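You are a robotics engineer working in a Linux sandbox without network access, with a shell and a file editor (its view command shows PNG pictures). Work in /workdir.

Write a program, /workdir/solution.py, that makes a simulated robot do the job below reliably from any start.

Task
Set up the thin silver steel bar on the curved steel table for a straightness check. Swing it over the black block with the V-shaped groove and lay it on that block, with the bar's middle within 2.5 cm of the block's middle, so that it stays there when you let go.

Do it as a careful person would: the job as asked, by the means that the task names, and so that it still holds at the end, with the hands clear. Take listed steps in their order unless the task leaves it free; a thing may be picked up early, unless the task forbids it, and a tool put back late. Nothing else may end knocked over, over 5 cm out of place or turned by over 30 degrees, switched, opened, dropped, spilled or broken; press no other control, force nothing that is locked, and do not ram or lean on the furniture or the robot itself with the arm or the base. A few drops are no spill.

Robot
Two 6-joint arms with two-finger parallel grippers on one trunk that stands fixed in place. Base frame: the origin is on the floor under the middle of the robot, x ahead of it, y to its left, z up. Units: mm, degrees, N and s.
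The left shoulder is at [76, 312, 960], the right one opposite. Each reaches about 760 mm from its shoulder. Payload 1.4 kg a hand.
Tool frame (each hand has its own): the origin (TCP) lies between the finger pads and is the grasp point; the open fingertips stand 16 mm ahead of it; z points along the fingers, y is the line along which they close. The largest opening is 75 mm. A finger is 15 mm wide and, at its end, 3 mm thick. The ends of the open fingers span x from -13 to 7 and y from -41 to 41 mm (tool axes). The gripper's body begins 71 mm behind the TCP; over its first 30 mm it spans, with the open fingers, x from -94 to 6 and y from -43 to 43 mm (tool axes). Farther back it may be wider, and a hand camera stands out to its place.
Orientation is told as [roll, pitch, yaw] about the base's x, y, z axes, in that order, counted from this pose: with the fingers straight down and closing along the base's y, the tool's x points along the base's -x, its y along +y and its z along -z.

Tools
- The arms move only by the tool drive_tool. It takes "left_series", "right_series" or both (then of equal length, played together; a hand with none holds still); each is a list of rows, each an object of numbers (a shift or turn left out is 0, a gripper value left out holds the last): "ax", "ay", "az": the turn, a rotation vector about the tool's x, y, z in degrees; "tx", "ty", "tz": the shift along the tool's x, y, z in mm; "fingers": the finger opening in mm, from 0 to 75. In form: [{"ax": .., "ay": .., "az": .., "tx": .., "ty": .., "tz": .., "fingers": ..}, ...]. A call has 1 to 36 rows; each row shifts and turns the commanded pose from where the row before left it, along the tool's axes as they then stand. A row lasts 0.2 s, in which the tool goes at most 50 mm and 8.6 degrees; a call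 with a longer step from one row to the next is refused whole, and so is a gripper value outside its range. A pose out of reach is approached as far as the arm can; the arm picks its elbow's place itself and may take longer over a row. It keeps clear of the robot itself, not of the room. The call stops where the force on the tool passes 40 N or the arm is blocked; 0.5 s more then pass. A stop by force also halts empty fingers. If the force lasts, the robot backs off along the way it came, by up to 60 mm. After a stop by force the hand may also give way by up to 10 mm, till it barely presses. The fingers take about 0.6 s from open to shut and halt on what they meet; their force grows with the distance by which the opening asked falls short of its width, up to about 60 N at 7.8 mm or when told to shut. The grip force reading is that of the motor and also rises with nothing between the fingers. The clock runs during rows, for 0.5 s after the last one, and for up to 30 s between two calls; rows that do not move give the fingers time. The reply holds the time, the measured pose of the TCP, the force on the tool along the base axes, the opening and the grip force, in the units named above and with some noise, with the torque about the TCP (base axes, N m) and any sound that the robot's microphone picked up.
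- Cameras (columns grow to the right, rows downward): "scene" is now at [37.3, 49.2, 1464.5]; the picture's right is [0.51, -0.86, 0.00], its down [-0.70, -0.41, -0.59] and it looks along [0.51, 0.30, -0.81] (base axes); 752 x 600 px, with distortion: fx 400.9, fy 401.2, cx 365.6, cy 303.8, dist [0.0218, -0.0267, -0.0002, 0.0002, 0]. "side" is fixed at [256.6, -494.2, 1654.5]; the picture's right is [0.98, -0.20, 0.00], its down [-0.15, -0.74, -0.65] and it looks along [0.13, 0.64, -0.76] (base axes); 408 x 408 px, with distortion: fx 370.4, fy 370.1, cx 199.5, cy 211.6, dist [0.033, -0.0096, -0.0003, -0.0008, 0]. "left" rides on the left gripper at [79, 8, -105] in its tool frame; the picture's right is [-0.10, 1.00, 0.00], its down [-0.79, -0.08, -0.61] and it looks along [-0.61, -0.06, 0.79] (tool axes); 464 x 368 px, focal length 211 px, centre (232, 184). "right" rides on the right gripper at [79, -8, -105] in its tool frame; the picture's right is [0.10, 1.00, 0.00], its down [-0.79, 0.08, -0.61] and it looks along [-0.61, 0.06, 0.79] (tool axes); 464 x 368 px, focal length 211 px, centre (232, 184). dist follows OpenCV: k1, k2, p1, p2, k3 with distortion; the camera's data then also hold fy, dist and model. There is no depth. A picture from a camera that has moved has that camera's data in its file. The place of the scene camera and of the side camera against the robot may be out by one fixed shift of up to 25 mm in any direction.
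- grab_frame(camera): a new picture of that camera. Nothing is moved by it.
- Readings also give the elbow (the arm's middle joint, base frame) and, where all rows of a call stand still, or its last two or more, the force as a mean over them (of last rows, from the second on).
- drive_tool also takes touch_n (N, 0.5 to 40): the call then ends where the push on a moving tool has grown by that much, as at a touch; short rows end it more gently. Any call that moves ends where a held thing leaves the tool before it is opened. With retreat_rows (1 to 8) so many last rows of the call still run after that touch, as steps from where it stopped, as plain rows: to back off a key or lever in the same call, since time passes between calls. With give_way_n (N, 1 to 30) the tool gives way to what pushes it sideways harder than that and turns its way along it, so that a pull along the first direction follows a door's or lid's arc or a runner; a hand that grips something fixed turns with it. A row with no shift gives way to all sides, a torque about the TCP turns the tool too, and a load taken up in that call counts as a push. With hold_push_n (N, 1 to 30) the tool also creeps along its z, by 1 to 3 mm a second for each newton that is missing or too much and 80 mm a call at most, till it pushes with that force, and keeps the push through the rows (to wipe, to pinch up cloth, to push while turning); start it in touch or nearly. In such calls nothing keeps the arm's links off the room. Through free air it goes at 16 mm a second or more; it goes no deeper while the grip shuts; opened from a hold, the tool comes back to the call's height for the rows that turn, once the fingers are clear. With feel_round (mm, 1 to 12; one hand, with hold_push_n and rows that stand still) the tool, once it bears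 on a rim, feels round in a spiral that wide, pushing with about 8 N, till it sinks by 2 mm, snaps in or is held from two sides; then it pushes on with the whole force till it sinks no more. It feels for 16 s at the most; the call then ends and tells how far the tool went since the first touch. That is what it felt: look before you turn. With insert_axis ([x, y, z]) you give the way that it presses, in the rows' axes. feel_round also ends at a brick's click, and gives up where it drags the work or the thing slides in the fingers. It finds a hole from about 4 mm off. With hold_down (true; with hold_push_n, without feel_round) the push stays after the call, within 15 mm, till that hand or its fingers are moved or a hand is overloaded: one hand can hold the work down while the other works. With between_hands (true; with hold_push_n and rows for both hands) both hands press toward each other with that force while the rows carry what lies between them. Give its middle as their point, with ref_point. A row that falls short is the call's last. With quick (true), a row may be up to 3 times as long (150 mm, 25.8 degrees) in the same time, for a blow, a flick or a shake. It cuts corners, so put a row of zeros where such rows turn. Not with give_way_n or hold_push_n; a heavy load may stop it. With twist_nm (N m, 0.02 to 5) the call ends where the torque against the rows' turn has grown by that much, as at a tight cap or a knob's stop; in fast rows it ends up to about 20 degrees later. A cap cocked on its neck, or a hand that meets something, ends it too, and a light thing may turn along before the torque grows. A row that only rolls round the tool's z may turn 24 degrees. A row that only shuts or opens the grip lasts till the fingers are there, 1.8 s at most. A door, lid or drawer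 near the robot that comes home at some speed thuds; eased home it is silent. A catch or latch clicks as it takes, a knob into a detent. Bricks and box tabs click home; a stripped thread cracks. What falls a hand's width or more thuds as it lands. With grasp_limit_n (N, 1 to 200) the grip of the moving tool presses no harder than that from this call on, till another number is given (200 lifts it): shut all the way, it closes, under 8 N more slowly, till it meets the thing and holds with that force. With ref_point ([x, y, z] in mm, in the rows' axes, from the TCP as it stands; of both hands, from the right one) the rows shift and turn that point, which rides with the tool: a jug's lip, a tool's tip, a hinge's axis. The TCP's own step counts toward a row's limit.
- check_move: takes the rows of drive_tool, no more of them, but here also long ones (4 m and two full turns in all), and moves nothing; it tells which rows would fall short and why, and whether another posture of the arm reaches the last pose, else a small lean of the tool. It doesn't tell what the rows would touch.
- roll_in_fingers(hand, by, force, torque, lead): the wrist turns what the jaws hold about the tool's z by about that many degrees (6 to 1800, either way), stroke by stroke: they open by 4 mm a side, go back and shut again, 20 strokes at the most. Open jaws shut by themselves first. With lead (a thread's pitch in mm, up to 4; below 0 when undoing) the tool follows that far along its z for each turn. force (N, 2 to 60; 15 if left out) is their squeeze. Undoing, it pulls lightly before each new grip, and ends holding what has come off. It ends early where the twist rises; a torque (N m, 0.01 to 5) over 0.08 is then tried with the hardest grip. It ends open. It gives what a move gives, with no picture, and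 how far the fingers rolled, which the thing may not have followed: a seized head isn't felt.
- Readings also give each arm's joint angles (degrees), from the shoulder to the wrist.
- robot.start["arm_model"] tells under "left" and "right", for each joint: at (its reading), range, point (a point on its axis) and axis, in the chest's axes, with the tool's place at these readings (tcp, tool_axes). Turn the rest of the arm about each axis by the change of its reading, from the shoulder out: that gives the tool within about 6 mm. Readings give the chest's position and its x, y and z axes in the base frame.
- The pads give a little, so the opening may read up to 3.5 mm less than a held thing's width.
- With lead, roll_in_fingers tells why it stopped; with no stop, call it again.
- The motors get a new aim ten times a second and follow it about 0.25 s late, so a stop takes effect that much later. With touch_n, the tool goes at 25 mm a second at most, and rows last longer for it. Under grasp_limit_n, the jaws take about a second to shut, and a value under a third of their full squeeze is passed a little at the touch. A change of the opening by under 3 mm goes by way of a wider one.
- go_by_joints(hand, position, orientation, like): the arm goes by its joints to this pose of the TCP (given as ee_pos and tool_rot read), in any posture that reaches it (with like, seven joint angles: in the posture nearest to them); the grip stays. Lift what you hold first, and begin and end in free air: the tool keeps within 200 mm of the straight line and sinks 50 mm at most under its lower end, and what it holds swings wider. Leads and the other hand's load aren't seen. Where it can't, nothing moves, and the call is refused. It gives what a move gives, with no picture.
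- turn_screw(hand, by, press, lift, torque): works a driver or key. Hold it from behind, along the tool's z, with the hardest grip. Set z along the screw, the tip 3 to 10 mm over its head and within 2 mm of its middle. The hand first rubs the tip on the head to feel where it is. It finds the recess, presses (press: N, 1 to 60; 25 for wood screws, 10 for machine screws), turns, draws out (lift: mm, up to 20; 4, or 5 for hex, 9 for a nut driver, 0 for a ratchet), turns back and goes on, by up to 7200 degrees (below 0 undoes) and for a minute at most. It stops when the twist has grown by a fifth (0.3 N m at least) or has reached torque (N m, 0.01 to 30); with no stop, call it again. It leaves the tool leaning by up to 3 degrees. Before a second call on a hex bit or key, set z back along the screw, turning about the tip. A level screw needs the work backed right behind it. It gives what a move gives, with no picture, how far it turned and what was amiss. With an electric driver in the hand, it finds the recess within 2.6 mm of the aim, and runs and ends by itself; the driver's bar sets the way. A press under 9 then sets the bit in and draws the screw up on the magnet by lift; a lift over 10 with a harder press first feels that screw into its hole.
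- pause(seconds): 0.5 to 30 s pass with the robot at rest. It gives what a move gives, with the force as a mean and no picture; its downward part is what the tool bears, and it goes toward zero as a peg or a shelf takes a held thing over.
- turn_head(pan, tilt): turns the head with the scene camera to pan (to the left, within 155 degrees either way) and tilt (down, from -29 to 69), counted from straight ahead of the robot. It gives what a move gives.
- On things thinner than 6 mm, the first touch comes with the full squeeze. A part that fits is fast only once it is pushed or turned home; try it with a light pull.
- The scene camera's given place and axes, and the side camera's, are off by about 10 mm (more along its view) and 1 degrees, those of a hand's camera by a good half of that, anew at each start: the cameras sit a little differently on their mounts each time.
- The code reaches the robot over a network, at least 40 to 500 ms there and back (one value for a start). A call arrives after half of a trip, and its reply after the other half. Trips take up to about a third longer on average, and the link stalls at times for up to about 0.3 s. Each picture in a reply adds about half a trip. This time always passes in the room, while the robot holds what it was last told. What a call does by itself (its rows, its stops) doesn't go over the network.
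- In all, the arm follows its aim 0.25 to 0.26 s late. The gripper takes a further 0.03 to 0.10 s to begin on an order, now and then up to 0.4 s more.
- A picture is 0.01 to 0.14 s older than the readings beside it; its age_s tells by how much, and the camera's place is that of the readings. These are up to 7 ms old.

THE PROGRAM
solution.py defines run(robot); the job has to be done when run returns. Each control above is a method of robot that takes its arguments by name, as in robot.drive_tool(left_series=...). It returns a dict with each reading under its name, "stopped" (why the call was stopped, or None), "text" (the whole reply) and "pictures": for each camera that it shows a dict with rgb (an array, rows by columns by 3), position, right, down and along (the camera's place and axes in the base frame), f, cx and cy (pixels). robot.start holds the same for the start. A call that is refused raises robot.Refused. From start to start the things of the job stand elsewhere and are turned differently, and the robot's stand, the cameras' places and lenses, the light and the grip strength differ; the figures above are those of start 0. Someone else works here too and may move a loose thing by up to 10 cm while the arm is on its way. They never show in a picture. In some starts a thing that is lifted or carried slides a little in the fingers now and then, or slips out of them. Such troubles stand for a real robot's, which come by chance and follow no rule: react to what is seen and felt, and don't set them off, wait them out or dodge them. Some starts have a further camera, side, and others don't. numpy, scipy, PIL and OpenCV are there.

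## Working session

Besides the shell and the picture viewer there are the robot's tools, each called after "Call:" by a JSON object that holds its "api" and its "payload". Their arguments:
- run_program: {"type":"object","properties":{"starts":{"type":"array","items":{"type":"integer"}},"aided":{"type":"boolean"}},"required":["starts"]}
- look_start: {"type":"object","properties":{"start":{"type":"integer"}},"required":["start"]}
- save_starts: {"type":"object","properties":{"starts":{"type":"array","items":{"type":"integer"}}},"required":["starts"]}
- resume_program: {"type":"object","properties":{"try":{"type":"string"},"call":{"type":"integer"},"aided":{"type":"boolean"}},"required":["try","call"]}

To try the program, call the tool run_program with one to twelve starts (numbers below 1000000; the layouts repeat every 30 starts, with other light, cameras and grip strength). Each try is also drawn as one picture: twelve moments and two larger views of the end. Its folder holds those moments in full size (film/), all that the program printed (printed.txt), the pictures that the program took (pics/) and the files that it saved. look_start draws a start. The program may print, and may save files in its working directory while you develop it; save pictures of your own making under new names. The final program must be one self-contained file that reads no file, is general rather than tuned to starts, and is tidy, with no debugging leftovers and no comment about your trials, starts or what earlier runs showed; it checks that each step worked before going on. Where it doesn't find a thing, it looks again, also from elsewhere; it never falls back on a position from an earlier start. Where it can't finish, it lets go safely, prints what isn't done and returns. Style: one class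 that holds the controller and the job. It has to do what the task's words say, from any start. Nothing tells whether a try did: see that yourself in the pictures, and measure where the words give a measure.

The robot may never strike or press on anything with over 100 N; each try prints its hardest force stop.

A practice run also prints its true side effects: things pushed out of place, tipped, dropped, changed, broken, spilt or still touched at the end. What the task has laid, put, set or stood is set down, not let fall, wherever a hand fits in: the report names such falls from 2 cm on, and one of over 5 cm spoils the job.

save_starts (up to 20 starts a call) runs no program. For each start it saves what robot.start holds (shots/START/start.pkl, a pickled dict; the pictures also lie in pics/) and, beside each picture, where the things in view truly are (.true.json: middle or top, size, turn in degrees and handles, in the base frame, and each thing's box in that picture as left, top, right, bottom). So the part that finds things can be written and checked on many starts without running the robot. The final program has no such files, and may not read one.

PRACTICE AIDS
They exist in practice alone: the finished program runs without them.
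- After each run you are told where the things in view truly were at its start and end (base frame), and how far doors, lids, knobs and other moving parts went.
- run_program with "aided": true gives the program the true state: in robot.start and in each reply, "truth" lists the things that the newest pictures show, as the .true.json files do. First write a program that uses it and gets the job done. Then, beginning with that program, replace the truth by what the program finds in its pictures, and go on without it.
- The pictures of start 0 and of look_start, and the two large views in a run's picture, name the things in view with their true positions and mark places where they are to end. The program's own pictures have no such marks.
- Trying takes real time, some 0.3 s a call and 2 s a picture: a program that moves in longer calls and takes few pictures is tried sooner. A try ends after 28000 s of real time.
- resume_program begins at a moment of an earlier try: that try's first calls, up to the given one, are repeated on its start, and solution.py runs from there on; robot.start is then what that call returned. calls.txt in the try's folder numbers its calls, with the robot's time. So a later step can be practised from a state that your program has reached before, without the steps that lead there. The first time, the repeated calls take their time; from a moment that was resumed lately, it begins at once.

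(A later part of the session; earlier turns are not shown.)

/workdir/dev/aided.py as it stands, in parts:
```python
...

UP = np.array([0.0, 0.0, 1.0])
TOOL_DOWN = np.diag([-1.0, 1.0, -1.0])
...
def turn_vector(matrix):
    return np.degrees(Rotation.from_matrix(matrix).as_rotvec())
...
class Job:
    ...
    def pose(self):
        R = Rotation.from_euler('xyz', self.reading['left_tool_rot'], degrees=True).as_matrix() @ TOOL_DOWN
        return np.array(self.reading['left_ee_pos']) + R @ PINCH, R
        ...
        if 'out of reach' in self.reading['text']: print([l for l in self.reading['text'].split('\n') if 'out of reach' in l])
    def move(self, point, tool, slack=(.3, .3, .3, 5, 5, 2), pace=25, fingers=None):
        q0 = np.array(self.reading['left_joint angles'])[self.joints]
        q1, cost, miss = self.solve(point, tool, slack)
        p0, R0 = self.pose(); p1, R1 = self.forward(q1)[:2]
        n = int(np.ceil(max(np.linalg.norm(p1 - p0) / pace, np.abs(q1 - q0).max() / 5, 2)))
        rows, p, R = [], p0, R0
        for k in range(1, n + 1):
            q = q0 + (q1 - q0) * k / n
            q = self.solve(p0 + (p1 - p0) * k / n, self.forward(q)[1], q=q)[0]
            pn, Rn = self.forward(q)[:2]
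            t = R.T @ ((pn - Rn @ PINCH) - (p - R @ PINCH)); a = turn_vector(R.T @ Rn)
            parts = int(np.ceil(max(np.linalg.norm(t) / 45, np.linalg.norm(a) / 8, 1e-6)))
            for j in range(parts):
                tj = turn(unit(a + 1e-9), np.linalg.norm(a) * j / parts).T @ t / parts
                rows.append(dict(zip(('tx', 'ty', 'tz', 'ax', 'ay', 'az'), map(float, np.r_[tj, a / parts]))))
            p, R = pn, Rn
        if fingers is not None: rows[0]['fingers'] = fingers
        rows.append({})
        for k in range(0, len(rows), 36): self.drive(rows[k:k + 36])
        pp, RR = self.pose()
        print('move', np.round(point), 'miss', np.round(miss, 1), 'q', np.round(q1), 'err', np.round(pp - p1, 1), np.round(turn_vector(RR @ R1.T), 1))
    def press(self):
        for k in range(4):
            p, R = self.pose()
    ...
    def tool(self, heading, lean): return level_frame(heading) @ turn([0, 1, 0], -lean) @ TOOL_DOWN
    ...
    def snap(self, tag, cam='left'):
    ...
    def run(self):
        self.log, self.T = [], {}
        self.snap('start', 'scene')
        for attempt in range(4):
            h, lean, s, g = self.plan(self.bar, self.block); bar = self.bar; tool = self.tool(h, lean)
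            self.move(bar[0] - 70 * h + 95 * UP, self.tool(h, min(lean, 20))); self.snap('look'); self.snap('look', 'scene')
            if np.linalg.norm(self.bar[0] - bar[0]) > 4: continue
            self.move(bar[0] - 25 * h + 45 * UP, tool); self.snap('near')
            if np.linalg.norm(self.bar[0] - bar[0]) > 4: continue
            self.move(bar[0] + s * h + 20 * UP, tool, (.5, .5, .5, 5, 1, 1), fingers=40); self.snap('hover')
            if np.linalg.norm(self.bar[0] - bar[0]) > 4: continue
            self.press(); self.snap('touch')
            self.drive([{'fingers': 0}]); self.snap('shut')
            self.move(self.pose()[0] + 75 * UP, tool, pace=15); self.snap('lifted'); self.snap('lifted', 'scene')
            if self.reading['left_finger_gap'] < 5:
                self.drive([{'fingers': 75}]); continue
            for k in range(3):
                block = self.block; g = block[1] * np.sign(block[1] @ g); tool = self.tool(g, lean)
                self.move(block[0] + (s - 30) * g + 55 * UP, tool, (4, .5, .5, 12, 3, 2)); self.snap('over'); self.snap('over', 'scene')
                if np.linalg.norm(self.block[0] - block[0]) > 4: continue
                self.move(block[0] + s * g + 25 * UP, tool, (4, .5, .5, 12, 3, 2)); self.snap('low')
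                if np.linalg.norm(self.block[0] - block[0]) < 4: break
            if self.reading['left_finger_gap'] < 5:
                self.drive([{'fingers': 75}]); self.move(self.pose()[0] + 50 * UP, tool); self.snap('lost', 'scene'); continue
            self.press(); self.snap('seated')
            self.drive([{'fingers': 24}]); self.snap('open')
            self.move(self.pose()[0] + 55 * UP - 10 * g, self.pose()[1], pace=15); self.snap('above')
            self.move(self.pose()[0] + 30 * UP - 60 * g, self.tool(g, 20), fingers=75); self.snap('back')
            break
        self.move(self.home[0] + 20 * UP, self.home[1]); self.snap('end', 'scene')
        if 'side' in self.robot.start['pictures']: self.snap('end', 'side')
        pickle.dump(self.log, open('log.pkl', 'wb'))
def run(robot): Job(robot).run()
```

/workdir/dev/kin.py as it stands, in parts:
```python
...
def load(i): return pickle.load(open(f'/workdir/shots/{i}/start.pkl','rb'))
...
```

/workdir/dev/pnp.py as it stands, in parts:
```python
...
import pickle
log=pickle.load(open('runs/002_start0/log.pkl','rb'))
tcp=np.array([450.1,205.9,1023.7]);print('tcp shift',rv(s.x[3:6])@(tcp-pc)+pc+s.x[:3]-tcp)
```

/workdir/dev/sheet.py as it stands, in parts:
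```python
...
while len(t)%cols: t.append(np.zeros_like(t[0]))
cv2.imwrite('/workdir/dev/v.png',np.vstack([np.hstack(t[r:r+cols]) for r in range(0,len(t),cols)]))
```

Call:
{"api": "run_program", "payload": {"starts": [1,3,7,9,11,18], "aided": true}}

```text
start 1: the program ran to its end; ended at 51 s after 35 calls; force stops 0; side effects: none; picture: runs/004_start1/film.png
truly, at the start (base frame, mm): extension bar middle [476.0, 171.0, 954.0], turned 150.0 degrees; vee block middle [621.0, 105.0, 969.0], turned -101.0 degrees; marker pen middle [530.0, -113.0, 954.0], turned -180.0 degrees
truly, at the end (base frame, mm): extension bar middle [625.0, 103.0, 983.0], turned 168.0 degrees; vee block middle [621.0, 105.0, 969.0], turned -101.0 degrees; marker pen middle [530.0, -113.0, 954.0], turned -180.0 degrees
 171.0, 954.0] 150.0 0 in tool [-6.6  0.  -4.8] block [621.0, 105.0, 969.0] -101.0 gap 40.1 None
    shut left bar [473.0, 163.0, 955.0] 150.0 30 in tool [-7.9 -4.2 -6. ] block [621.0, 105.0, 969.0] -101.0 gap 9.8 None
move [ 473.  168. 1020.] miss [ 0.  0. -0.  0. -0.  0.] q [ 15.  10.  88.  45.  81. -12.] err [ -4.3   3.9 -13.5] [1.3 1.8 0.4]
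    lifted left bar [469.0, 168.0, 1015.0] 152.0 31 in tool [-6.3 -3.  -5.6] block [621.0, 105.0, 969.0] -101.0 gap 9.8 None
    lifted scene bar [469.0, 168.0, 1015.0] 152.0 31 in tool [-6.3 -3.  -5.6] block [621.0, 105.0, 969.0] -101.0 gap 9.8 None
move [ 588.  111. 1034.] miss [ 0.5 -0.   0.   3.5  1.5  0. ] q [20. 45. 34. 62. 93.  9.] err [-0.4  0.6 -6.8] [ 0.8  1.9 -0.1]
    over left bar [590.0, 108.0, 1046.0] 169.0 26 in tool [-14.5  -4.5 -12.3] block [621.0, 105.0, 969.0] -101.0 gap 9.7 None
    over scene bar [585.0, 110.0, 1031.0] 169.0 27 in tool [-1.3 -2.7 -3.7] block [621.0, 105.0, 969.0] -101.0 gap 9.7 None
move [ 617.  106. 1004.] miss [ 1.  -0.   0.   6.9  2.9 -0. ] q [18. 49. 34. 55. 90. 10.] err [-0.4 -0.5 10.6] [ 0.1 -1.3  0.1]
    low left bar [612.0, 102.0, 1022.0] 169.0 23 in tool [-2.5 -4.9 -7. ] block [621.0, 105.0, 969.0] -101.0 gap 9.7 None
press [618.5 104.1 986.4] [11.0, -4.1, 2.8]
press [622.  104.6 981.2] [5.0, -2.4, 3.4]
press [625.1 104.1 979.9] [6.5, -0.8, 2.7]
    seated left bar [624.0, 102.0, 989.0] 170.0 23 in tool [-5.7 -3.3 -6.7] block [621.0, 105.0, 969.0] -101.0 gap 9.7 None
    open left bar [625.0, 103.0, 983.0] 168.0 14 in tool [ 1.3 -1.  -1.6] block [621.0, 105.0, 969.0] -101.0 gap 23.9 None
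move [ 617.  105. 1038.] miss [ 0.  -0.  -0.   0.   0.2 -0. ] q [19. 46. 34. 54. 90. 10.] err [ -2.2   1.4 -11.2] [0.4 1.5 0.1]
    above left bar [625.0, 103.0, 983.0] 168.0 14 in tool [22.5  3.3 38.5] block [621.0, 105.0, 969.0] -101.0 gap 23.9 None
move [ 556.  118. 1056.] miss [ 0.  -0.   0.   2.6 17.   0.1] q [20. 41. 34. 68. 93.  9.] err [ 1.6 -1.8 -0.3] [-0.7 -0.  -0.2]
    back left bar [625.0, 103.0, 983.0] 168.0 14 in tool [-10.5   4.5  99.6] block [621.0, 105.0, 969.0] -101.0 gap 74.8 None
move [ 235.  461. 1054.] miss [ 0.   0.   0.  -9.3 10.6  0. ] q [-35. -10.  94.  82.  92. -35.] err [-1.5  1.2  4.9] [ 0.7 -0.3  0.3]
    end scene bar [625.0, 103.0, 983.0] 168.0 14 in tool [-373.5 -376.6   81. ] block [621.0, 105.0, 969.0] -101.0 gap 74.8 None
    end side bar [625.0, 103.0, 983.0] 168.0 14 in tool [-373.5 -376.6   81. ] block [621.0, 105.0, 969.0] -101.0 gap 74.8 None

start 3: the program ran to its end; ended at 36 s after 33 calls; force stops 0; side effects: none; picture: runs/004_start3/film.png
truly, at the start (base frame, mm): extension bar middle [611.0, 315.0, 954.0], turned 150.0 degrees; vee block middle [470.0, 116.0, 969.0], turned -169.0 degrees; marker pen middle [530.0, -136.0, 954.0], turned -180.0 degrees
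truly, at the end (base frame, mm): extension bar middle [470.0, 114.0, 983.0], turned 101.0 degrees; vee block middle [470.0, 116.0, 969.0], turned -169.0 degrees; marker pen middle [530.0, -136.0, 954.0], turned -180.0 degrees
uch left bar [611.0, 315.0, 954.0] 150.0 0 in tool [-0.5  1.   3.7] block [470.0, 116.0, 969.0] -169.0 gap 40.1 None
    shut left bar [609.0, 310.0, 954.0] 150.0 16 in tool [-1.6 -0.2  2.8] block [470.0, 116.0, 969.0] -169.0 gap 9.9 None
move [ 607.  312. 1031.] miss [ 0.   0.   0.  -4.6  8.5 -0.3] q [ -4.  45.  34.  66.  73. -30.] err [  0.1   0.5 -23.3] [1.4 2.6 0.1]
    lifted left bar [609.0, 309.0, 1005.0] 150.0 18 in tool [-1.6 -1.7  3.8] block [470.0, 116.0, 969.0] -169.0 gap 9.9 None
    lifted scene bar [609.0, 309.0, 1005.0] 150.0 18 in tool [-1.6 -1.7  3.8] block [470.0, 116.0, 969.0] -169.0 gap 9.9 None
move [ 464.  149. 1034.] miss [-0.   0.   0.  -0.8  0.  -0. ] q [ 15.  29.  54.  82.  64. -61.] err [2.5 2.3 5.8] [ 0.1 -1.1  0.9]
    over left bar [466.0, 148.0, 1038.0] 103.0 15 in tool [-2.3 -0.9  3.3] block [470.0, 116.0, 969.0] -169.0 gap 9.9 None
    over scene bar [466.0, 148.0, 1038.0] 103.0 15 in tool [-2.3 -0.9  3.3] block [470.0, 116.0, 969.0] -169.0 gap 9.9 None
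move [ 469.  120. 1004.] miss [ 0.   0.   0.  -0.1  0.  -0. ] q [ 18.  31.  58.  75.  64. -57.] err [-0.8 -1.2 10.9] [-0.3 -1.4 -0.6]
    low left bar [468.0, 115.0, 1014.0] 101.0 15 in tool [-2.7 -1.1  2.6] block [470.0, 116.0, 969.0] -169.0 gap 9.9 None
press [469.8 117.4 989.1] [5.2, -0.3, 3.7]
press [469.9 117.3 988.7] [5.9, -1.3, 4.8]
    seated left bar [470.0, 114.0, 988.0] 101.0 15 in tool [-2.5 -0.5  2.3] block [470.0, 116.0, 969.0] -169.0 gap 9.9 None
    open left bar [470.0, 114.0, 983.0] 101.0 14 in tool [ 2.3 -1.8  9.7] block [470.0, 116.0, 969.0] -169.0 gap 23.9 None
move [ 469.  127. 1048.] miss [ 0.   0.1  0.  -1.1  0.7 -0.1] q [ 17.  31.  49.  82.  64. -59.] err [-0.1 -4.1 -5.4] [0.1 0.2 0. ]
    above left bar [470.0, 114.0, 983.0] 101.0 14 in tool [23.1 -3.2 55. ] block [470.0, 116.0, 969.0] -169.0 gap 23.9 None
move [ 457.  182. 1072.] miss [  0.    0.   -0.  -10.1   5.1  -0.5] q [ 14.  22.  56.  82.  72. -63.] err [ 1.5  0.9 -4.4] [-0.5  1.  -0.3]
    back left bar [470.0, 114.0, 983.0] 101.0 14 in tool [-27.1 -16.3 105. ] block [470.0, 116.0, 969.0] -169.0 gap 75.1 None
move [ 237.  463. 1054.] miss [ 0.  -0.   0.  -8.8  9.9  0. ] q [-35.  -9.  94.  82.  92. -35.] err [1.1 1.1 2.9] [ 0.5 -1.2 -0.2]
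    end scene bar [470.0, 114.0, 983.0] 101.0 14 in tool [-218.1 -361.6   57.9] block [470.0, 116.0, 969.0] -169.0 gap 75.1 None
    end side bar [470.0, 114.0, 983.0] 101.0 14 in tool [-218.1 -361.6   57.9] block [470.0, 116.0, 969.0] -169.0 gap 75.1 None

start 7: the program ran to its end; ended at 46 s after 38 calls; force stops 0; side effects: none; picture: runs/004_start7/film.png
truly, at the start (base frame, mm): extension bar middle [427.0, 201.0, 954.0], turned 150.0 degrees; vee block middle [584.0, 155.0, 969.0], turned 174.0 degrees; marker pen middle [480.0, -65.0, 954.0], turned -180.0 degrees
truly, at the end (base frame, mm): extension bar middle [586.0, 158.0, 983.0], turned 83.0 degrees; vee block middle [584.0, 155.0, 969.0], turned 174.0 degrees; marker pen middle [480.0, -65.0, 954.0], turned -180.0 degrees
-0.1, 6.7]
    touch left bar [450.0, 155.0, 954.0] 152.0 11 in tool [ 7.3  0.1 -0.6] block [584.0, 155.0, 969.0] 174.0 gap 40.0 None
    shut left bar [453.0, 161.0, 955.0] 152.0 23 in tool [ 7.6  2.6 -2.1] block [584.0, 155.0, 969.0] 174.0 gap 10.0 None
move [ 459.  155. 1031.] miss [ 0.  0.  0. -0.  0. -0.] q [19. 22. 66. 67. 86. -8.] err [ -4.3  -3.1 -13. ] [-0.5  2.1 -0.2]
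    lifted left bar [448.0, 155.0, 1017.0] 151.0 26 in tool [ 6.9 -0.3 -1.6] block [584.0, 155.0, 969.0] 174.0 gap 9.9 None
    lifted scene bar [448.0, 155.0, 1017.0] 151.0 26 in tool [ 6.9 -0.3 -1.6] block [584.0, 155.0, 969.0] 174.0 gap 9.9 None
move [ 587.  179. 1034.] miss [ -0.    0.    0.  -24.8   0.2  -0.2] q [ 10.  44.  34.  76.  66. -86.] err [-1.3 -1.3  2. ] [0.2 0.2 0. ]
    over left bar [584.0, 183.0, 1033.0] 84.0 1 in tool [ 5.6 -2.8 -0.4] block [584.0, 155.0, 969.0] 174.0 gap 9.9 None
    over scene bar [584.0, 183.0, 1033.0] 84.0 1 in tool [ 5.6 -2.8 -0.4] block [584.0, 155.0, 969.0] 174.0 gap 9.9 None
move [ 583.  149. 1004.] miss [  0.    0.    0.  -21.    0.3  -0.1] q [ 13.  47.  34.  75.  68. -82.] err [0.7 1.6 4.5] [-0.4 -0.5 -0.2]
    low left bar [584.0, 159.0, 1006.0] 84.0 3 in tool [ 8.3 -1.8 -1.8] block [584.0, 155.0, 969.0] 174.0 gap 9.9 None
press [586.9 149.8 991. ] [6.8, -0.4, 4.2]
press [586.8 149.8 990.7] [7.1, -0.5, 4.8]
    seated left bar [586.0, 158.0, 988.0] 84.0 2 in tool [ 8.1 -2.6 -1.8] block [584.0, 155.0, 969.0] 174.0 gap 9.9 None
    open left bar [588.0, 158.0, 984.0] 83.0 8 in tool [10.  -8.3  3. ] block [584.0, 155.0, 969.0] 174.0 gap 23.8 None
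move [ 593.  160. 1049.] miss [-0.   0.   0.  -4.8  0.1 -0.2] q [ 12.  43.  34.  72.  66. -84.] err [-4.4 -3.  -7.8] [0.5 1.9 0.1]
    above left bar [586.0, 158.0, 983.0] 83.0 3 in tool [ 23.6 -28.2  44.9] block [584.0, 155.0, 969.0] 174.0 gap 23.8 None
move [ 595.  216. 1071.] miss [  0.2   5.2   1.1 -34.9  51.4   7.4] q [  -9.   50.   34.   82.   12. -110.] err [-0.2  0.9  2.8] [ 0.5 -0.4 -0.2]
    back left bar [586.0, 158.0, 983.0] 83.0 3 in tool [ 53.5 -55.5  75.5] block [584.0, 155.0, 969.0] 174.0 gap 75.0 None
move [ 237.  463. 1055.] miss [ 0.  -0.   0.  -8.8  9.9  0. ] q [-35.  -9.  94.  82.  92. -35.] err [ 2.3  0.2 -3. ] [-0.7  0.5 -0.4]
    end scene bar [586.0, 158.0, 983.0] 83.0 3 in tool [-335.1 -315.3   78.8] block [584.0, 155.0, 969.0] 174.0 gap 75.0 None
    end side bar [586.0, 158.0, 983.0] 83.0 3 in tool [-335.1 -315.3   78.8] block [584.0, 155.0, 969.0] 174.0 gap 75.0 None

start 9: the program ran to its end; ended at 43 s after 33 calls; force stops 0; side effects: none; picture: runs/004_start9/film.png
truly, at the start (base frame, mm): extension bar middle [543.0, 336.0, 954.0], turned 150.0 degrees; vee block middle [422.0, 221.0, 969.0], turned 159.0 degrees; marker pen middle [516.0, -20.0, 954.0], turned -180.0 degrees
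truly, at the end (base frame, mm): extension bar middle [421.0, 221.0, 983.0], turned -113.0 degrees; vee block middle [422.0, 221.0, 969.0], turned 159.0 degrees; marker pen middle [516.0, -20.0, 954.0], turned -180.0 degrees
 5.4]
    touch left bar [543.0, 336.0, 954.0] 150.0 0 in tool [10.1  0.7  2.3] block [422.0, 221.0, 969.0] 159.0 gap 40.2 None
    shut left bar [543.0, 336.0, 954.0] 149.0 0 in tool [10.8 -1.   2. ] block [422.0, 221.0, 969.0] 159.0 gap 10.3 None
move [ 551.  332. 1035.] miss [ 0.   0.   0.  -2.6  4.  -0.1] q [ -6.  42.  34.  79.  75. -33.] err [ -0.5  -0.4 -11.9] [-0.3  2.   0. ]
    lifted left bar [542.0, 335.0, 1015.0] 148.0 2 in tool [11.9 -2.   3.5] block [422.0, 221.0, 969.0] 159.0 gap 10.3 None
    lifted scene bar [542.0, 335.0, 1015.0] 148.0 2 in tool [11.9 -2.   3.5] block [422.0, 221.0, 969.0] 159.0 gap 10.3 None
move [ 413.  199. 1034.] miss [-0.1 -0.   0.   9.2 -0.   0.1] q [ 21.  14.  75.  82. 115.  90.] err [ 1.3 -2.6 -4.6] [-0.   0.4 -0.6]
    over left bar [410.0, 193.0, 1025.0] -114.0 6 in tool [5.7 3.9 1.6] block [422.0, 221.0, 969.0] 159.0 gap 10.3 None
    over scene bar [410.0, 193.0, 1025.0] -114.0 6 in tool [5.7 3.9 1.6] block [422.0, 221.0, 969.0] 159.0 gap 10.3 None
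move [ 424.  227. 1004.] miss [-0.  -0.   0.   2.3  0.   0. ] q [ 17.  19.  75.  82. 115.  85.] err [-3.1  0.6  4.2] [-0.2 -0.5  0.3]
    low left bar [416.0, 221.0, 1005.0] -113.0 3 in tool [ 8.2  2.7 -0.5] block [422.0, 221.0, 969.0] 159.0 gap 10.3 None
press [426.4 226.1 990.9] [4.9, -2.9, 2.0]
press [426.6 226.  990.6] [3.3, -2.5, 5.4]
    seated left bar [421.0, 220.0, 988.0] -113.0 4 in tool [ 7.9  3.3 -1.1] block [422.0, 221.0, 969.0] 159.0 gap 10.3 None
    open left bar [421.0, 221.0, 983.0] -113.0 4 in tool [11.7  3.8  6.8] block [422.0, 221.0, 969.0] 159.0 gap 24.0 None
move [ 423.  218. 1050.] miss [-0.  -0.   0.   5.4  0.   0.4] q [ 18.  13.  73.  82. 115.  87.] err [ -1.1   1.3 -13.6] [0.6 2.4 0.2]
    above left bar [421.0, 221.0, 983.0] -113.0 4 in tool [21.1  8.8 47.8] block [422.0, 221.0, 969.0] 159.0 gap 24.1 None
move [ 400.  163. 1066.] miss [-0.  -0.   0.  15.9 -1.3  0.8] q [ 25.   9.  74.  82. 110.  93.] err [ 0.5  2.4 -0.7] [0.8 0.3 0.1]
    back left bar [421.0, 221.0, 983.0] -113.0 4 in tool [-29.6  23.5  94. ] block [422.0, 221.0, 969.0] 159.0 gap 74.9 None
move [ 237.  463. 1055.] miss [ 0.  -0.   0.  -8.8  9.9  0. ] q [-35.  -9.  94.  82.  92. -35.] err [ 0.7 -1.9 -0.3] [-0.3 -0.7  0.1]
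    end scene bar [421.0, 221.0, 983.0] -113.0 4 in tool [-169.  -252.4   64.8] block [422.0, 221.0, 969.0] 159.0 gap 74.9 None
    end side bar [421.0, 221.0, 983.0] -113.0 4 in tool [-169.  -252.4   64.8] block [422.0, 221.0, 969.0] 159.0 gap 74.9 None

start 11: the program ran to its end; ended at 48 s after 33 calls; force stops 0; side effects: none; picture: runs/004_start11/film.png
truly, at the start (base frame, mm): extension bar middle [565.0, 362.0, 954.0], turned 150.0 degrees; vee block middle [481.0, 182.0, 969.0], turned 72.0 degrees; marker pen middle [480.0, -93.0, 954.0], turned -180.0 degrees
truly, at the end (base frame, mm): extension bar middle [484.0, 181.0, 983.0], turned 160.0 degrees; vee block middle [481.0, 182.0, 969.0], turned 72.0 degrees; marker pen middle [480.0, -93.0, 954.0], turned -180.0 degrees
7.6, -0.7, -0.6]
press [570.5 357.4 950.5] [2.8, 1.4, 6.0]
    touch left bar [565.0, 362.0, 954.0] 150.0 0 in tool [ 4.9  1.3 -6.2] block [481.0, 182.0, 969.0] 72.0 gap 40.2 None
    shut left bar [562.0, 355.0, 955.0] 151.0 22 in tool [ 3.1 -0.1 -7.8] block [481.0, 182.0, 969.0] 72.0 gap 10.1 None
move [ 567.  352. 1024.] miss [ 0.   0.   0.  -3.9  5.6 -0.2] q [ -8.  44.  34.  75.  74. -35.] err [  1.5   3.2 -29.4] [1.  3.3 0.3]
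    lifted left bar [560.0, 359.0, 999.0] 153.0 25 in tool [ 6.7 -0.8 -8.1] block [481.0, 182.0, 969.0] 72.0 gap 10.1 None
    lifted scene bar [560.0, 359.0, 999.0] 153.0 25 in tool [ 6.7 -0.8 -8.1] block [481.0, 182.0, 969.0] 72.0 gap 10.1 None
move [ 458.  189. 1034.] miss [ 0.  -0.   0.  -0.1  0.  -0. ] q [15. 19. 69. 67. 89. -2.] err [ 1.7 -0.9  6.8] [ 0.4 -1.9 -0.3]
    over left bar [455.0, 185.0, 1050.0] 164.0 20 in tool [-1.1 -4.7 -9.9] block [481.0, 182.0, 969.0] 72.0 gap 10.1 None
    over scene bar [454.0, 185.0, 1050.0] 164.0 20 in tool [ -0.2  -5.  -10.4] block [481.0, 182.0, 969.0] 72.0 gap 10.1 None
move [ 487.  180. 1004.] miss [ 0. -0. -0. -0.  0. -0.] q [16. 25. 68. 62. 89. -2.] err [-5.9  1.4  5.3] [ 0.2 -0.2 -0.2]
    low left bar [475.0, 177.0, 1017.0] 164.0 19 in tool [ 0.4 -6.1 -8.8] block [481.0, 182.0, 969.0] 72.0 gap 10.1 None
press [482.7 180.9 983.7] [2.5, -0.6, 1.3]
press [487.5 180.9 981.5] [3.7, -1.2, 3.5]
    seated left bar [483.0, 177.0, 990.0] 165.0 20 in tool [-1. -5. -9.] block [481.0, 182.0, 969.0] 72.0 gap 10.1 None
    open left bar [484.0, 181.0, 983.0] 160.0 4 in tool [ 4.2 -3.5 -2. ] block [481.0, 182.0, 969.0] 72.0 gap 23.9 None
move [ 480.  186. 1038.] miss [ 0.  0.  0. -0.  0.  0.] q [15. 23. 63. 67. 90. -2.] err [ -2.7  -1.1 -10.1] [-0.   1.4 -0.2]
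    above left bar [484.0, 181.0, 983.0] 160.0 4 in tool [12.4 -2.3 44. ] block [481.0, 182.0, 969.0] 72.0 gap 23.9 None
move [ 420.  203. 1058.] miss [ 0.  0.  0. -0.  0. -0.] q [15. 17. 66. 78. 89. -3.] err [ 0.9 -2.2 -0.9] [-0.7  0.2  0.2]
    back left bar [484.0, 181.0, 983.0] 160.0 4 in tool [-36.7   0.9  92.3] block [481.0, 182.0, 969.0] 72.0 gap 75.0 None
move [ 236.  458. 1055.] miss [ 0.   0.   0.  -9.3 10.6 -0. ] q [-35. -10.  94.  82.  91. -35.] err [1.  1.8 3.3] [ 0.3 -0.4 -0.1]
    end scene bar [484.0, 181.0, 983.0] 160.0 4 in tool [-231.  -291.9   77. ] block [481.0, 182.0, 969.0] 72.0 gap 75.0 None
    end side bar [484.0, 181.0, 983.0] 160.0 4 in tool [-231.  -291.9   77. ] block [481.0, 182.0, 969.0] 72.0 gap 75.0 None

start 18: the program ran to its end; ended at 50 s after 38 calls; force stops 0; side effects: none; picture: runs/004_start18/film.png
truly, at the start (base frame, mm): extension bar middle [431.0, 284.0, 954.0], turned 150.0 degrees; vee block middle [497.0, 112.0, 969.0], turned 93.0 degrees; marker pen middle [480.0, -113.0, 954.0], turned -180.0 degrees
truly, at the end (base frame, mm): extension bar middle [493.0, 111.0, 983.0], turned -177.0 degrees; vee block middle [497.0, 112.0, 969.0], turned 93.0 degrees; marker pen middle [480.0, -113.0, 954.0], turned -180.0 degrees
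] [2.7, 0.2, 5.2]
    touch left bar [501.0, 233.0, 954.0] 150.0 0 in tool [ 8.6  0.9 -0.4] block [497.0, 112.0, 969.0] 93.0 gap 40.1 None
    shut left bar [504.0, 238.0, 954.0] 151.0 10 in tool [10.1  1.9 -1.5] block [497.0, 112.0, 969.0] 93.0 gap 10.3 None
move [ 511.  231. 1032.] miss [ 0.  0.  0. -0.  0. -0.] q [  7.  32.  49.  75.  80. -21.] err [ -3.4  -2.  -10.1] [-0.2  2.1 -0. ]
    lifted left bar [500.0, 236.0, 1020.0] 150.0 12 in tool [10.2  1.6 -2.3] block [497.0, 112.0, 969.0] 93.0 gap 10.3 None
    lifted scene bar [500.0, 236.0, 1020.0] 150.0 12 in tool [10.2  1.6 -2.3] block [497.0, 112.0, 969.0] 93.0 gap 10.3 None
move [ 473.  111. 1034.] miss [ 0.  -0.   0.   0.1  0.   0. ] q [ 27.  33.  48.  77. 102.  27.] err [ 0.1 -1.1 -6.4] [-0.3  1.2 -0.8]
    over left bar [465.0, 114.0, 1024.0] -178.0 10 in tool [8.7 4.6 0. ] block [497.0, 112.0, 969.0] 93.0 gap 10.3 None
    over scene bar [465.0, 114.0, 1024.0] -178.0 10 in tool [8.7 4.6 0. ] block [497.0, 112.0, 969.0] 93.0 gap 10.3 None
move [ 503.  112. 1004.] miss [ 0.  -0.   0.   0.1  0.   0. ] q [ 25.  38.  46.  73. 101.  26.] err [-5.5 -0.5  5.9] [-0.3 -0.1  0.4]
    low left bar [489.0, 114.0, 1007.0] -177.0 10 in tool [ 8.8  2.7 -1. ] block [497.0, 112.0, 969.0] 93.0 gap 10.3 None
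press [502.3 109.7 992.1] [4.9, -2.5, 4.5]
press [502.4 109.9 991.8] [3.6, -3.2, 5.0]
    seated left bar [493.0, 112.0, 988.0] -177.0 10 in tool [10.   2.7 -0.7] block [497.0, 112.0, 969.0] 93.0 gap 10.3 None
    open left bar [493.0, 111.0, 983.0] -177.0 4 in tool [14.6  2.8  7.4] block [497.0, 112.0, 969.0] 93.0 gap 24.2 None
move [ 493.  109. 1051.] miss [ 0.  -0.   0.   0.   0.3 -0.3] q [ 26.  39.  34.  82. 102.  27.] err [ 2.   2.7 -5.1] [ 0.4  0.2 -0. ]
    above left bar [493.0, 111.0, 983.0] -177.0 4 in tool [30.5  1.  55.4] block [497.0, 112.0, 969.0] 93.0 gap 24.2 None
move [ 435.  108. 1076.] miss [ 0.  -0.   0.   3.1  5.4  0.1] q [ 28.  26.  48.  82. 100.  30.] err [ 4.7 -0.4 -5.3] [1.2 0.3 0.3]
    back left bar [493.0, 111.0, 983.0] -177.0 4 in tool [-11.3   3.5 102.2] block [497.0, 112.0, 969.0] 93.0 gap 74.9 None
move [ 238.  463. 1054.] miss [ 0.  -0.   0.  -8.7  9.8  0. ] q [-35.  -9.  94.  82.  92. -35.] err [-3.4 -0.9  0.7] [ 0.2 -0.6 -0.1]
    end scene bar [493.0, 111.0, 983.0] -177.0 4 in tool [-245.5 -362.3   60.4] block [497.0, 112.0, 969.0] 93.0 gap 74.9 None
    end side bar [493.0, 111.0, 983.0] -177.0 4 in tool [-245.5 -362.3   60.4] block [497.0, 112.0, 969.0] 93.0 gap 74.9 None
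```

```bash
cd /workdir; python3 - <<'E'
s=open('dev/aided.py').read()
s=s.replace("UP = np.array","_out=open('trace.txt','w')\ndef print(*a): _out.write(' '.join(map(str,a))+'\\n'); _out.flush()\nUP = np.array",1)
s=s.replace("        rows.append({})\n","        rows += [{}] * 3\n")
s=s.replace("def move(self, point, tool, slack=(.3, .3, .3, 5, 5, 2), pace=25, fingers=None):","def move(self, point, tool, slack=(.3, .3, .3, 5, 5, 2), pace=20, fingers=None, again=True):")
s=s.replace("np.round(turn_vector(RR @ R1.T), 1))\n","np.round(turn_vector(RR @ R1.T), 1))\n        if again and np.linalg.norm(pp - p1) > 12: self.move(point, tool, slack, again=False)\n")
s=s.replace("self.move(self.pose()[0] + 30 * UP - 60 * g, self.tool(g, 20), fingers=75)","self.move(self.pose()[0] + 15 * UP - 60 * g, self.pose()[1], fingers=75)")
s=s.replace("self.snap('look'); self.snap('look', 'scene')","self.snap('look')").replace("self.snap('lifted'); self.snap('lifted', 'scene')","self.snap('lifted')")
s=s.replace("        if 'side' in self.robot.start['pictures']: self.snap('end', 'side')\n","")
open('dev/aided.py','w').write(s)
E
cp dev/aided.py solution.py; cat > dev/tags.py <<'E'
import sys,glob,cv2,numpy as np,pickle
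tags=sys.argv[1].split(','); cam=sys.argv[2]; t=[]
for d in sys.argv[3:]:
    L=pickle.load(open(d+'/log.pkl','rb'))
    for tag in tags:
        e=[x for x in L if x['tag']==tag and x['cam']==cam][-1]
        im=e['pic']['rgb'][:,:,::-1].copy()
        if cam=='left': im=im[:260,70:400].copy()
        else: im=cv2.resize(im,None,fx=.66,fy=.66,interpolation=cv2.INTER_AREA)
        cv2.putText(im,d.split('start')[-1]+' '+tag,(5,im.shape[0]-8),0,0.6,(0,255,255),2); t.append(im)
cols=6 if cam=='left' else 4
while len(t)%cols: t.append(np.zeros_like(t[0]))
cv2.imwrite('/workdir/dev/v.png',np.vstack([np.hstack(t[r:r+cols]) for r in range(0,len(t),cols)]))
E
python3 dev/tags.py look,hover,lifted,over,seated,back left runs/004_*
```

```text
(no output)
```

View /workdir/dev/v.png

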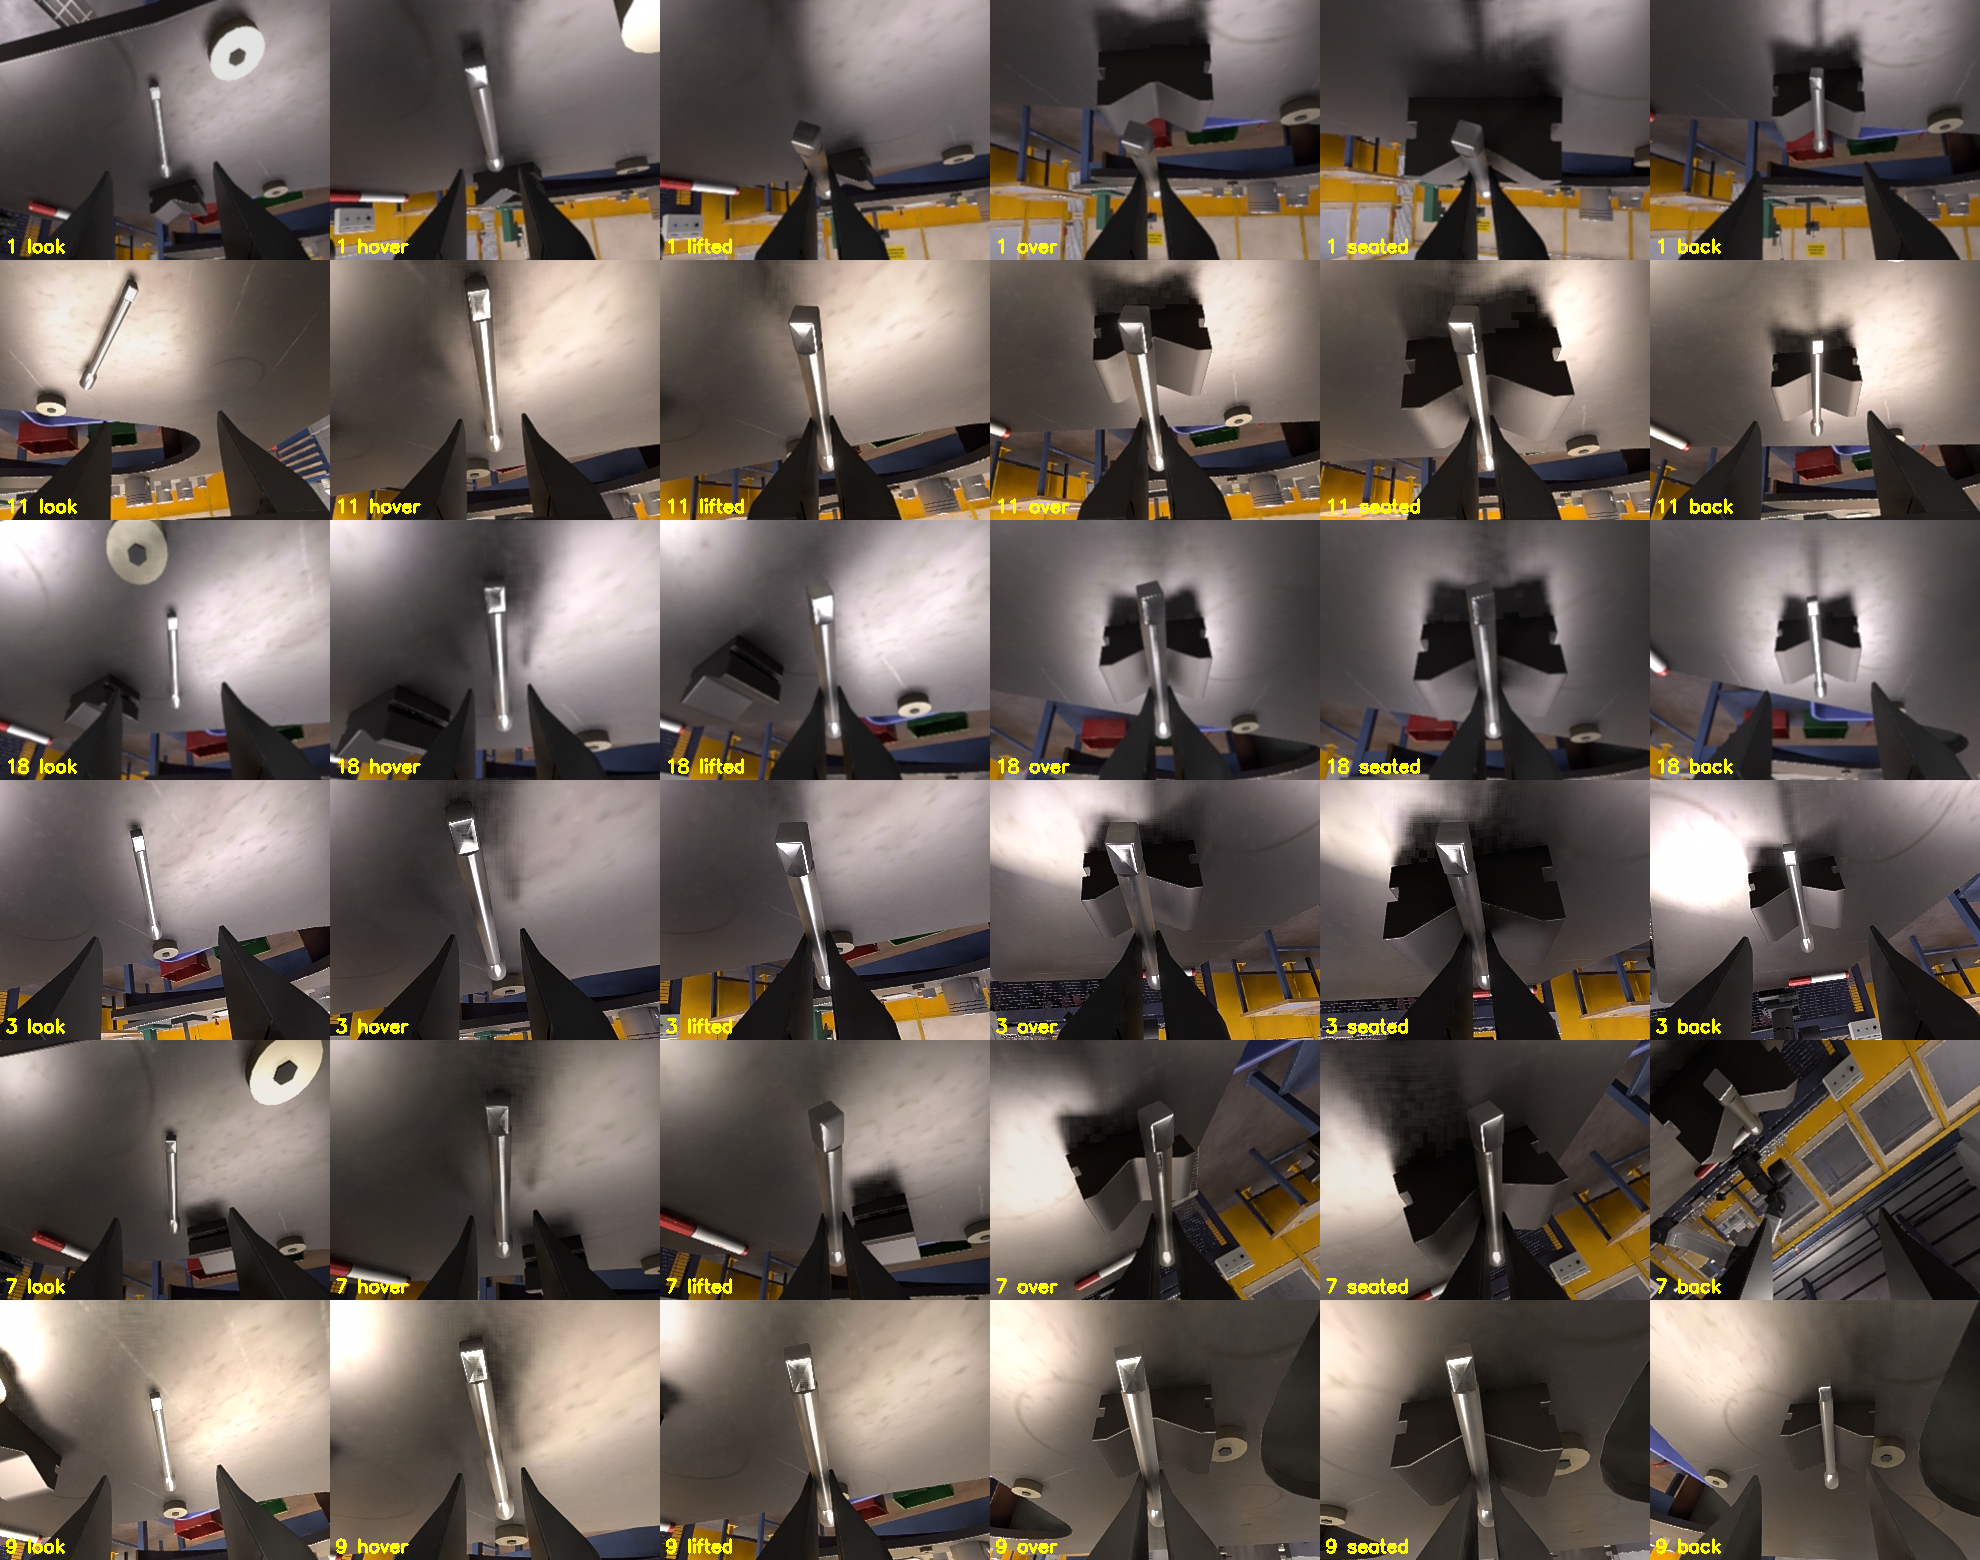

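Call:
{"api": "run_program", "payload": {"starts": [2,4,5,6,8,10,12,13,14,15,16,17], "aided": true}}

```text
start 2: the program ran to its end; ended at 91 s after 68 calls; force stops 0; side effects: none; picture: runs/005_start2/film.png
truly, at the start (base frame, mm): extension bar middle [578.0, 291.0, 954.0], turned 150.0 degrees; vee block middle [598.0, 137.0, 969.0], turned 104.0 degrees; marker pen middle [480.0, 12.0, 954.0], turned -180.0 degrees
truly, at the end (base frame, mm): extension bar middle [598.0, 138.0, 981.0], turned -168.0 degrees; vee block middle [598.0, 137.0, 969.0], turned 104.0 degrees; marker pen middle [480.0, 12.0, 954.0], turned -180.0 degrees

start 4: the program ran to its end; ended at 51 s after 31 calls; force stops 0; side effects: none; picture: runs/005_start4/film.png
truly, at the start (base frame, mm): extension bar middle [528.0, 184.0, 954.0], turned 150.0 degrees; vee block middle [535.0, 66.0, 969.0], turned 116.0 degrees; marker pen middle [480.0, -155.0, 954.0], turned -180.0 degrees
truly, at the end (base frame, mm): extension bar middle [540.0, 68.0, 983.0], turned -153.0 degrees; vee block middle [535.0, 66.0, 969.0], turned 117.0 degrees; marker pen middle [480.0, -155.0, 954.0], turned -180.0 degrees

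start 5: the program ran to its end; ended at 56 s after 31 calls; force stops 0; side effects: none; picture: runs/005_start5/film.png
truly, at the start (base frame, mm): extension bar middle [606.0, 278.0, 954.0], turned 150.0 degrees; vee block middle [615.0, 99.0, 969.0], turned -105.0 degrees; marker pen middle [483.0, -20.0, 954.0], turned -180.0 degrees
truly, at the end (base frame, mm): extension bar middle [620.0, 98.0, 983.0], turned 164.0 degrees; vee block middle [615.0, 99.0, 969.0], turned -105.0 degrees; marker pen middle [483.0, -20.0, 954.0], turned -180.0 degrees

start 6: the program ran to its end; ended at 86 s after 46 calls; force stops 0; side effects: none; picture: runs/005_start6/film.png
truly, at the start (base frame, mm): extension bar middle [568.0, 215.0, 954.0], turned 150.0 degrees; vee block middle [530.0, 94.0, 969.0], turned -94.0 degrees; marker pen middle [480.0, -160.0, 954.0], turned -180.0 degrees
truly, at the end (base frame, mm): extension bar middle [531.0, 92.0, 982.0], turned 179.0 degrees; vee block middle [530.0, 94.0, 969.0], turned -94.0 degrees; marker pen middle [480.0, -160.0, 954.0], turned -180.0 degrees

start 8: the program ran to its end; ended at 50 s after 35 calls; force stops 0; side effects: none; picture: runs/005_start8/film.png
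truly, at the start (base frame, mm): extension bar middle [418.0, 404.0, 954.0], turned 150.0 degrees; vee block middle [529.0, 270.0, 969.0], turned -177.0 degrees; marker pen middle [480.0, 138.0, 954.0], turned -180.0 degrees
truly, at the end (base frame, mm): extension bar middle [529.0, 268.0, 980.0], turned 92.0 degrees; vee block middle [529.0, 270.0, 969.0], turned -177.0 degrees; marker pen middle [480.0, 138.0, 954.0], turned -180.0 degrees

start 10: the program ran to its end; ended at 43 s after 31 calls; force stops 0; side effects: none; picture: runs/005_start10/film.png
truly, at the start (base frame, mm): extension bar middle [417.0, 355.0, 954.0], turned 150.0 degrees; vee block middle [414.0, 228.0, 969.0], turned -2.0 degrees; marker pen middle [480.0, 97.0, 954.0], turned -180.0 degrees
truly, at the end (base frame, mm): extension bar middle [412.0, 233.0, 983.0], turned 89.0 degrees; vee block middle [414.0, 228.0, 969.0], turned -2.0 degrees; marker pen middle [480.0, 97.0, 954.0], turned -180.0 degrees

start 12: the program ran to its end; ended at 45 s after 35 calls; force stops 0; side effects: none; picture: runs/005_start12/film.png
truly, at the start (base frame, mm): extension bar middle [548.0, 313.0, 954.0], turned 150.0 degrees; vee block middle [464.0, 195.0, 969.0], turned 72.0 degrees; marker pen middle [480.0, 33.0, 954.0], turned -180.0 degrees
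truly, at the end (base frame, mm): extension bar middle [466.0, 194.0, 980.0], turned 164.0 degrees; vee block middle [464.0, 195.0, 969.0], turned 71.0 degrees; marker pen middle [480.0, 33.0, 954.0], turned -180.0 degrees

start 13: the program ran to its end; ended at 47 s after 32 calls; force stops 0; side effects: none; picture: runs/005_start13/film.png
truly, at the start (base frame, mm): extension bar middle [569.0, 351.0, 954.0], turned 150.0 degrees; vee block middle [504.0, 176.0, 969.0], turned -43.0 degrees; marker pen middle [480.0, 87.0, 954.0], turned -180.0 degrees
truly, at the end (base frame, mm): extension bar middle [512.0, 181.0, 983.0], turned -132.0 degrees; vee block middle [504.0, 176.0, 969.0], turned -43.0 degrees; marker pen middle [480.0, 87.0, 954.0], turned -180.0 degrees

start 14: the program ran to its end; ended at 46 s after 35 calls; force stops 1, the hardest at 40 N; side effects: none; picture: runs/005_start14/film.png
truly, at the start (base frame, mm): extension bar middle [558.0, 382.0, 954.0], turned 150.0 degrees; vee block middle [570.0, 151.0, 969.0], turned 88.0 degrees; marker pen middle [425.0, -20.0, 954.0], turned -180.0 degrees
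truly, at the end (base frame, mm): extension bar middle [557.0, 151.0, 981.0], turned 179.0 degrees; vee block middle [570.0, 151.0, 969.0], turned 87.0 degrees; marker pen middle [425.0, -20.0, 954.0], turned -180.0 degrees

start 15: the program ran to its end; ended at 39 s after 31 calls; force stops 0; side effects: none; picture: runs/005_start15/film.png
truly, at the start (base frame, mm): extension bar middle [532.0, 252.0, 954.0], turned 150.0 degrees; vee block middle [534.0, 105.0, 969.0], turned 42.0 degrees; marker pen middle [480.0, -151.0, 954.0], turned -180.0 degrees
truly, at the end (base frame, mm): extension bar middle [531.0, 107.0, 983.0], turned 133.0 degrees; vee block middle [534.0, 105.0, 969.0], turned 42.0 degrees; marker pen middle [480.0, -151.0, 954.0], turned -180.0 degrees

start 16: the program ran to its end; ended at 43 s after 32 calls; force stops 0; side effects: none; picture: runs/005_start16/film.png
truly, at the start (base frame, mm): extension bar middle [516.0, 479.0, 954.0], turned 150.0 degrees; vee block middle [510.0, 172.0, 969.0], turned 178.0 degrees; marker pen middle [480.0, 40.0, 954.0], turned -180.0 degrees
truly, at the end (base frame, mm): extension bar middle [508.0, 175.0, 983.0], turned 89.0 degrees; vee block middle [510.0, 172.0, 969.0], turned 178.0 degrees; marker pen middle [480.0, 40.0, 954.0], turned -180.0 degrees

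start 17: the program ran to its end; ended at 54 s after 36 calls; force stops 0; side effects: none; picture: runs/005_start17/film.png
truly, at the start (base frame, mm): extension bar middle [519.0, 399.0, 954.0], turned 150.0 degrees; vee block middle [464.0, 86.0, 969.0], turned -54.0 degrees; marker pen middle [549.0, -20.0, 954.0], turned -180.0 degrees
truly, at the end (base frame, mm): extension bar middle [469.0, 89.0, 983.0], turned -144.0 degrees; vee block middle [464.0, 86.0, 969.0], turned -54.0 degrees; marker pen middle [549.0, -20.0, 954.0], turned -180.0 degrees
```

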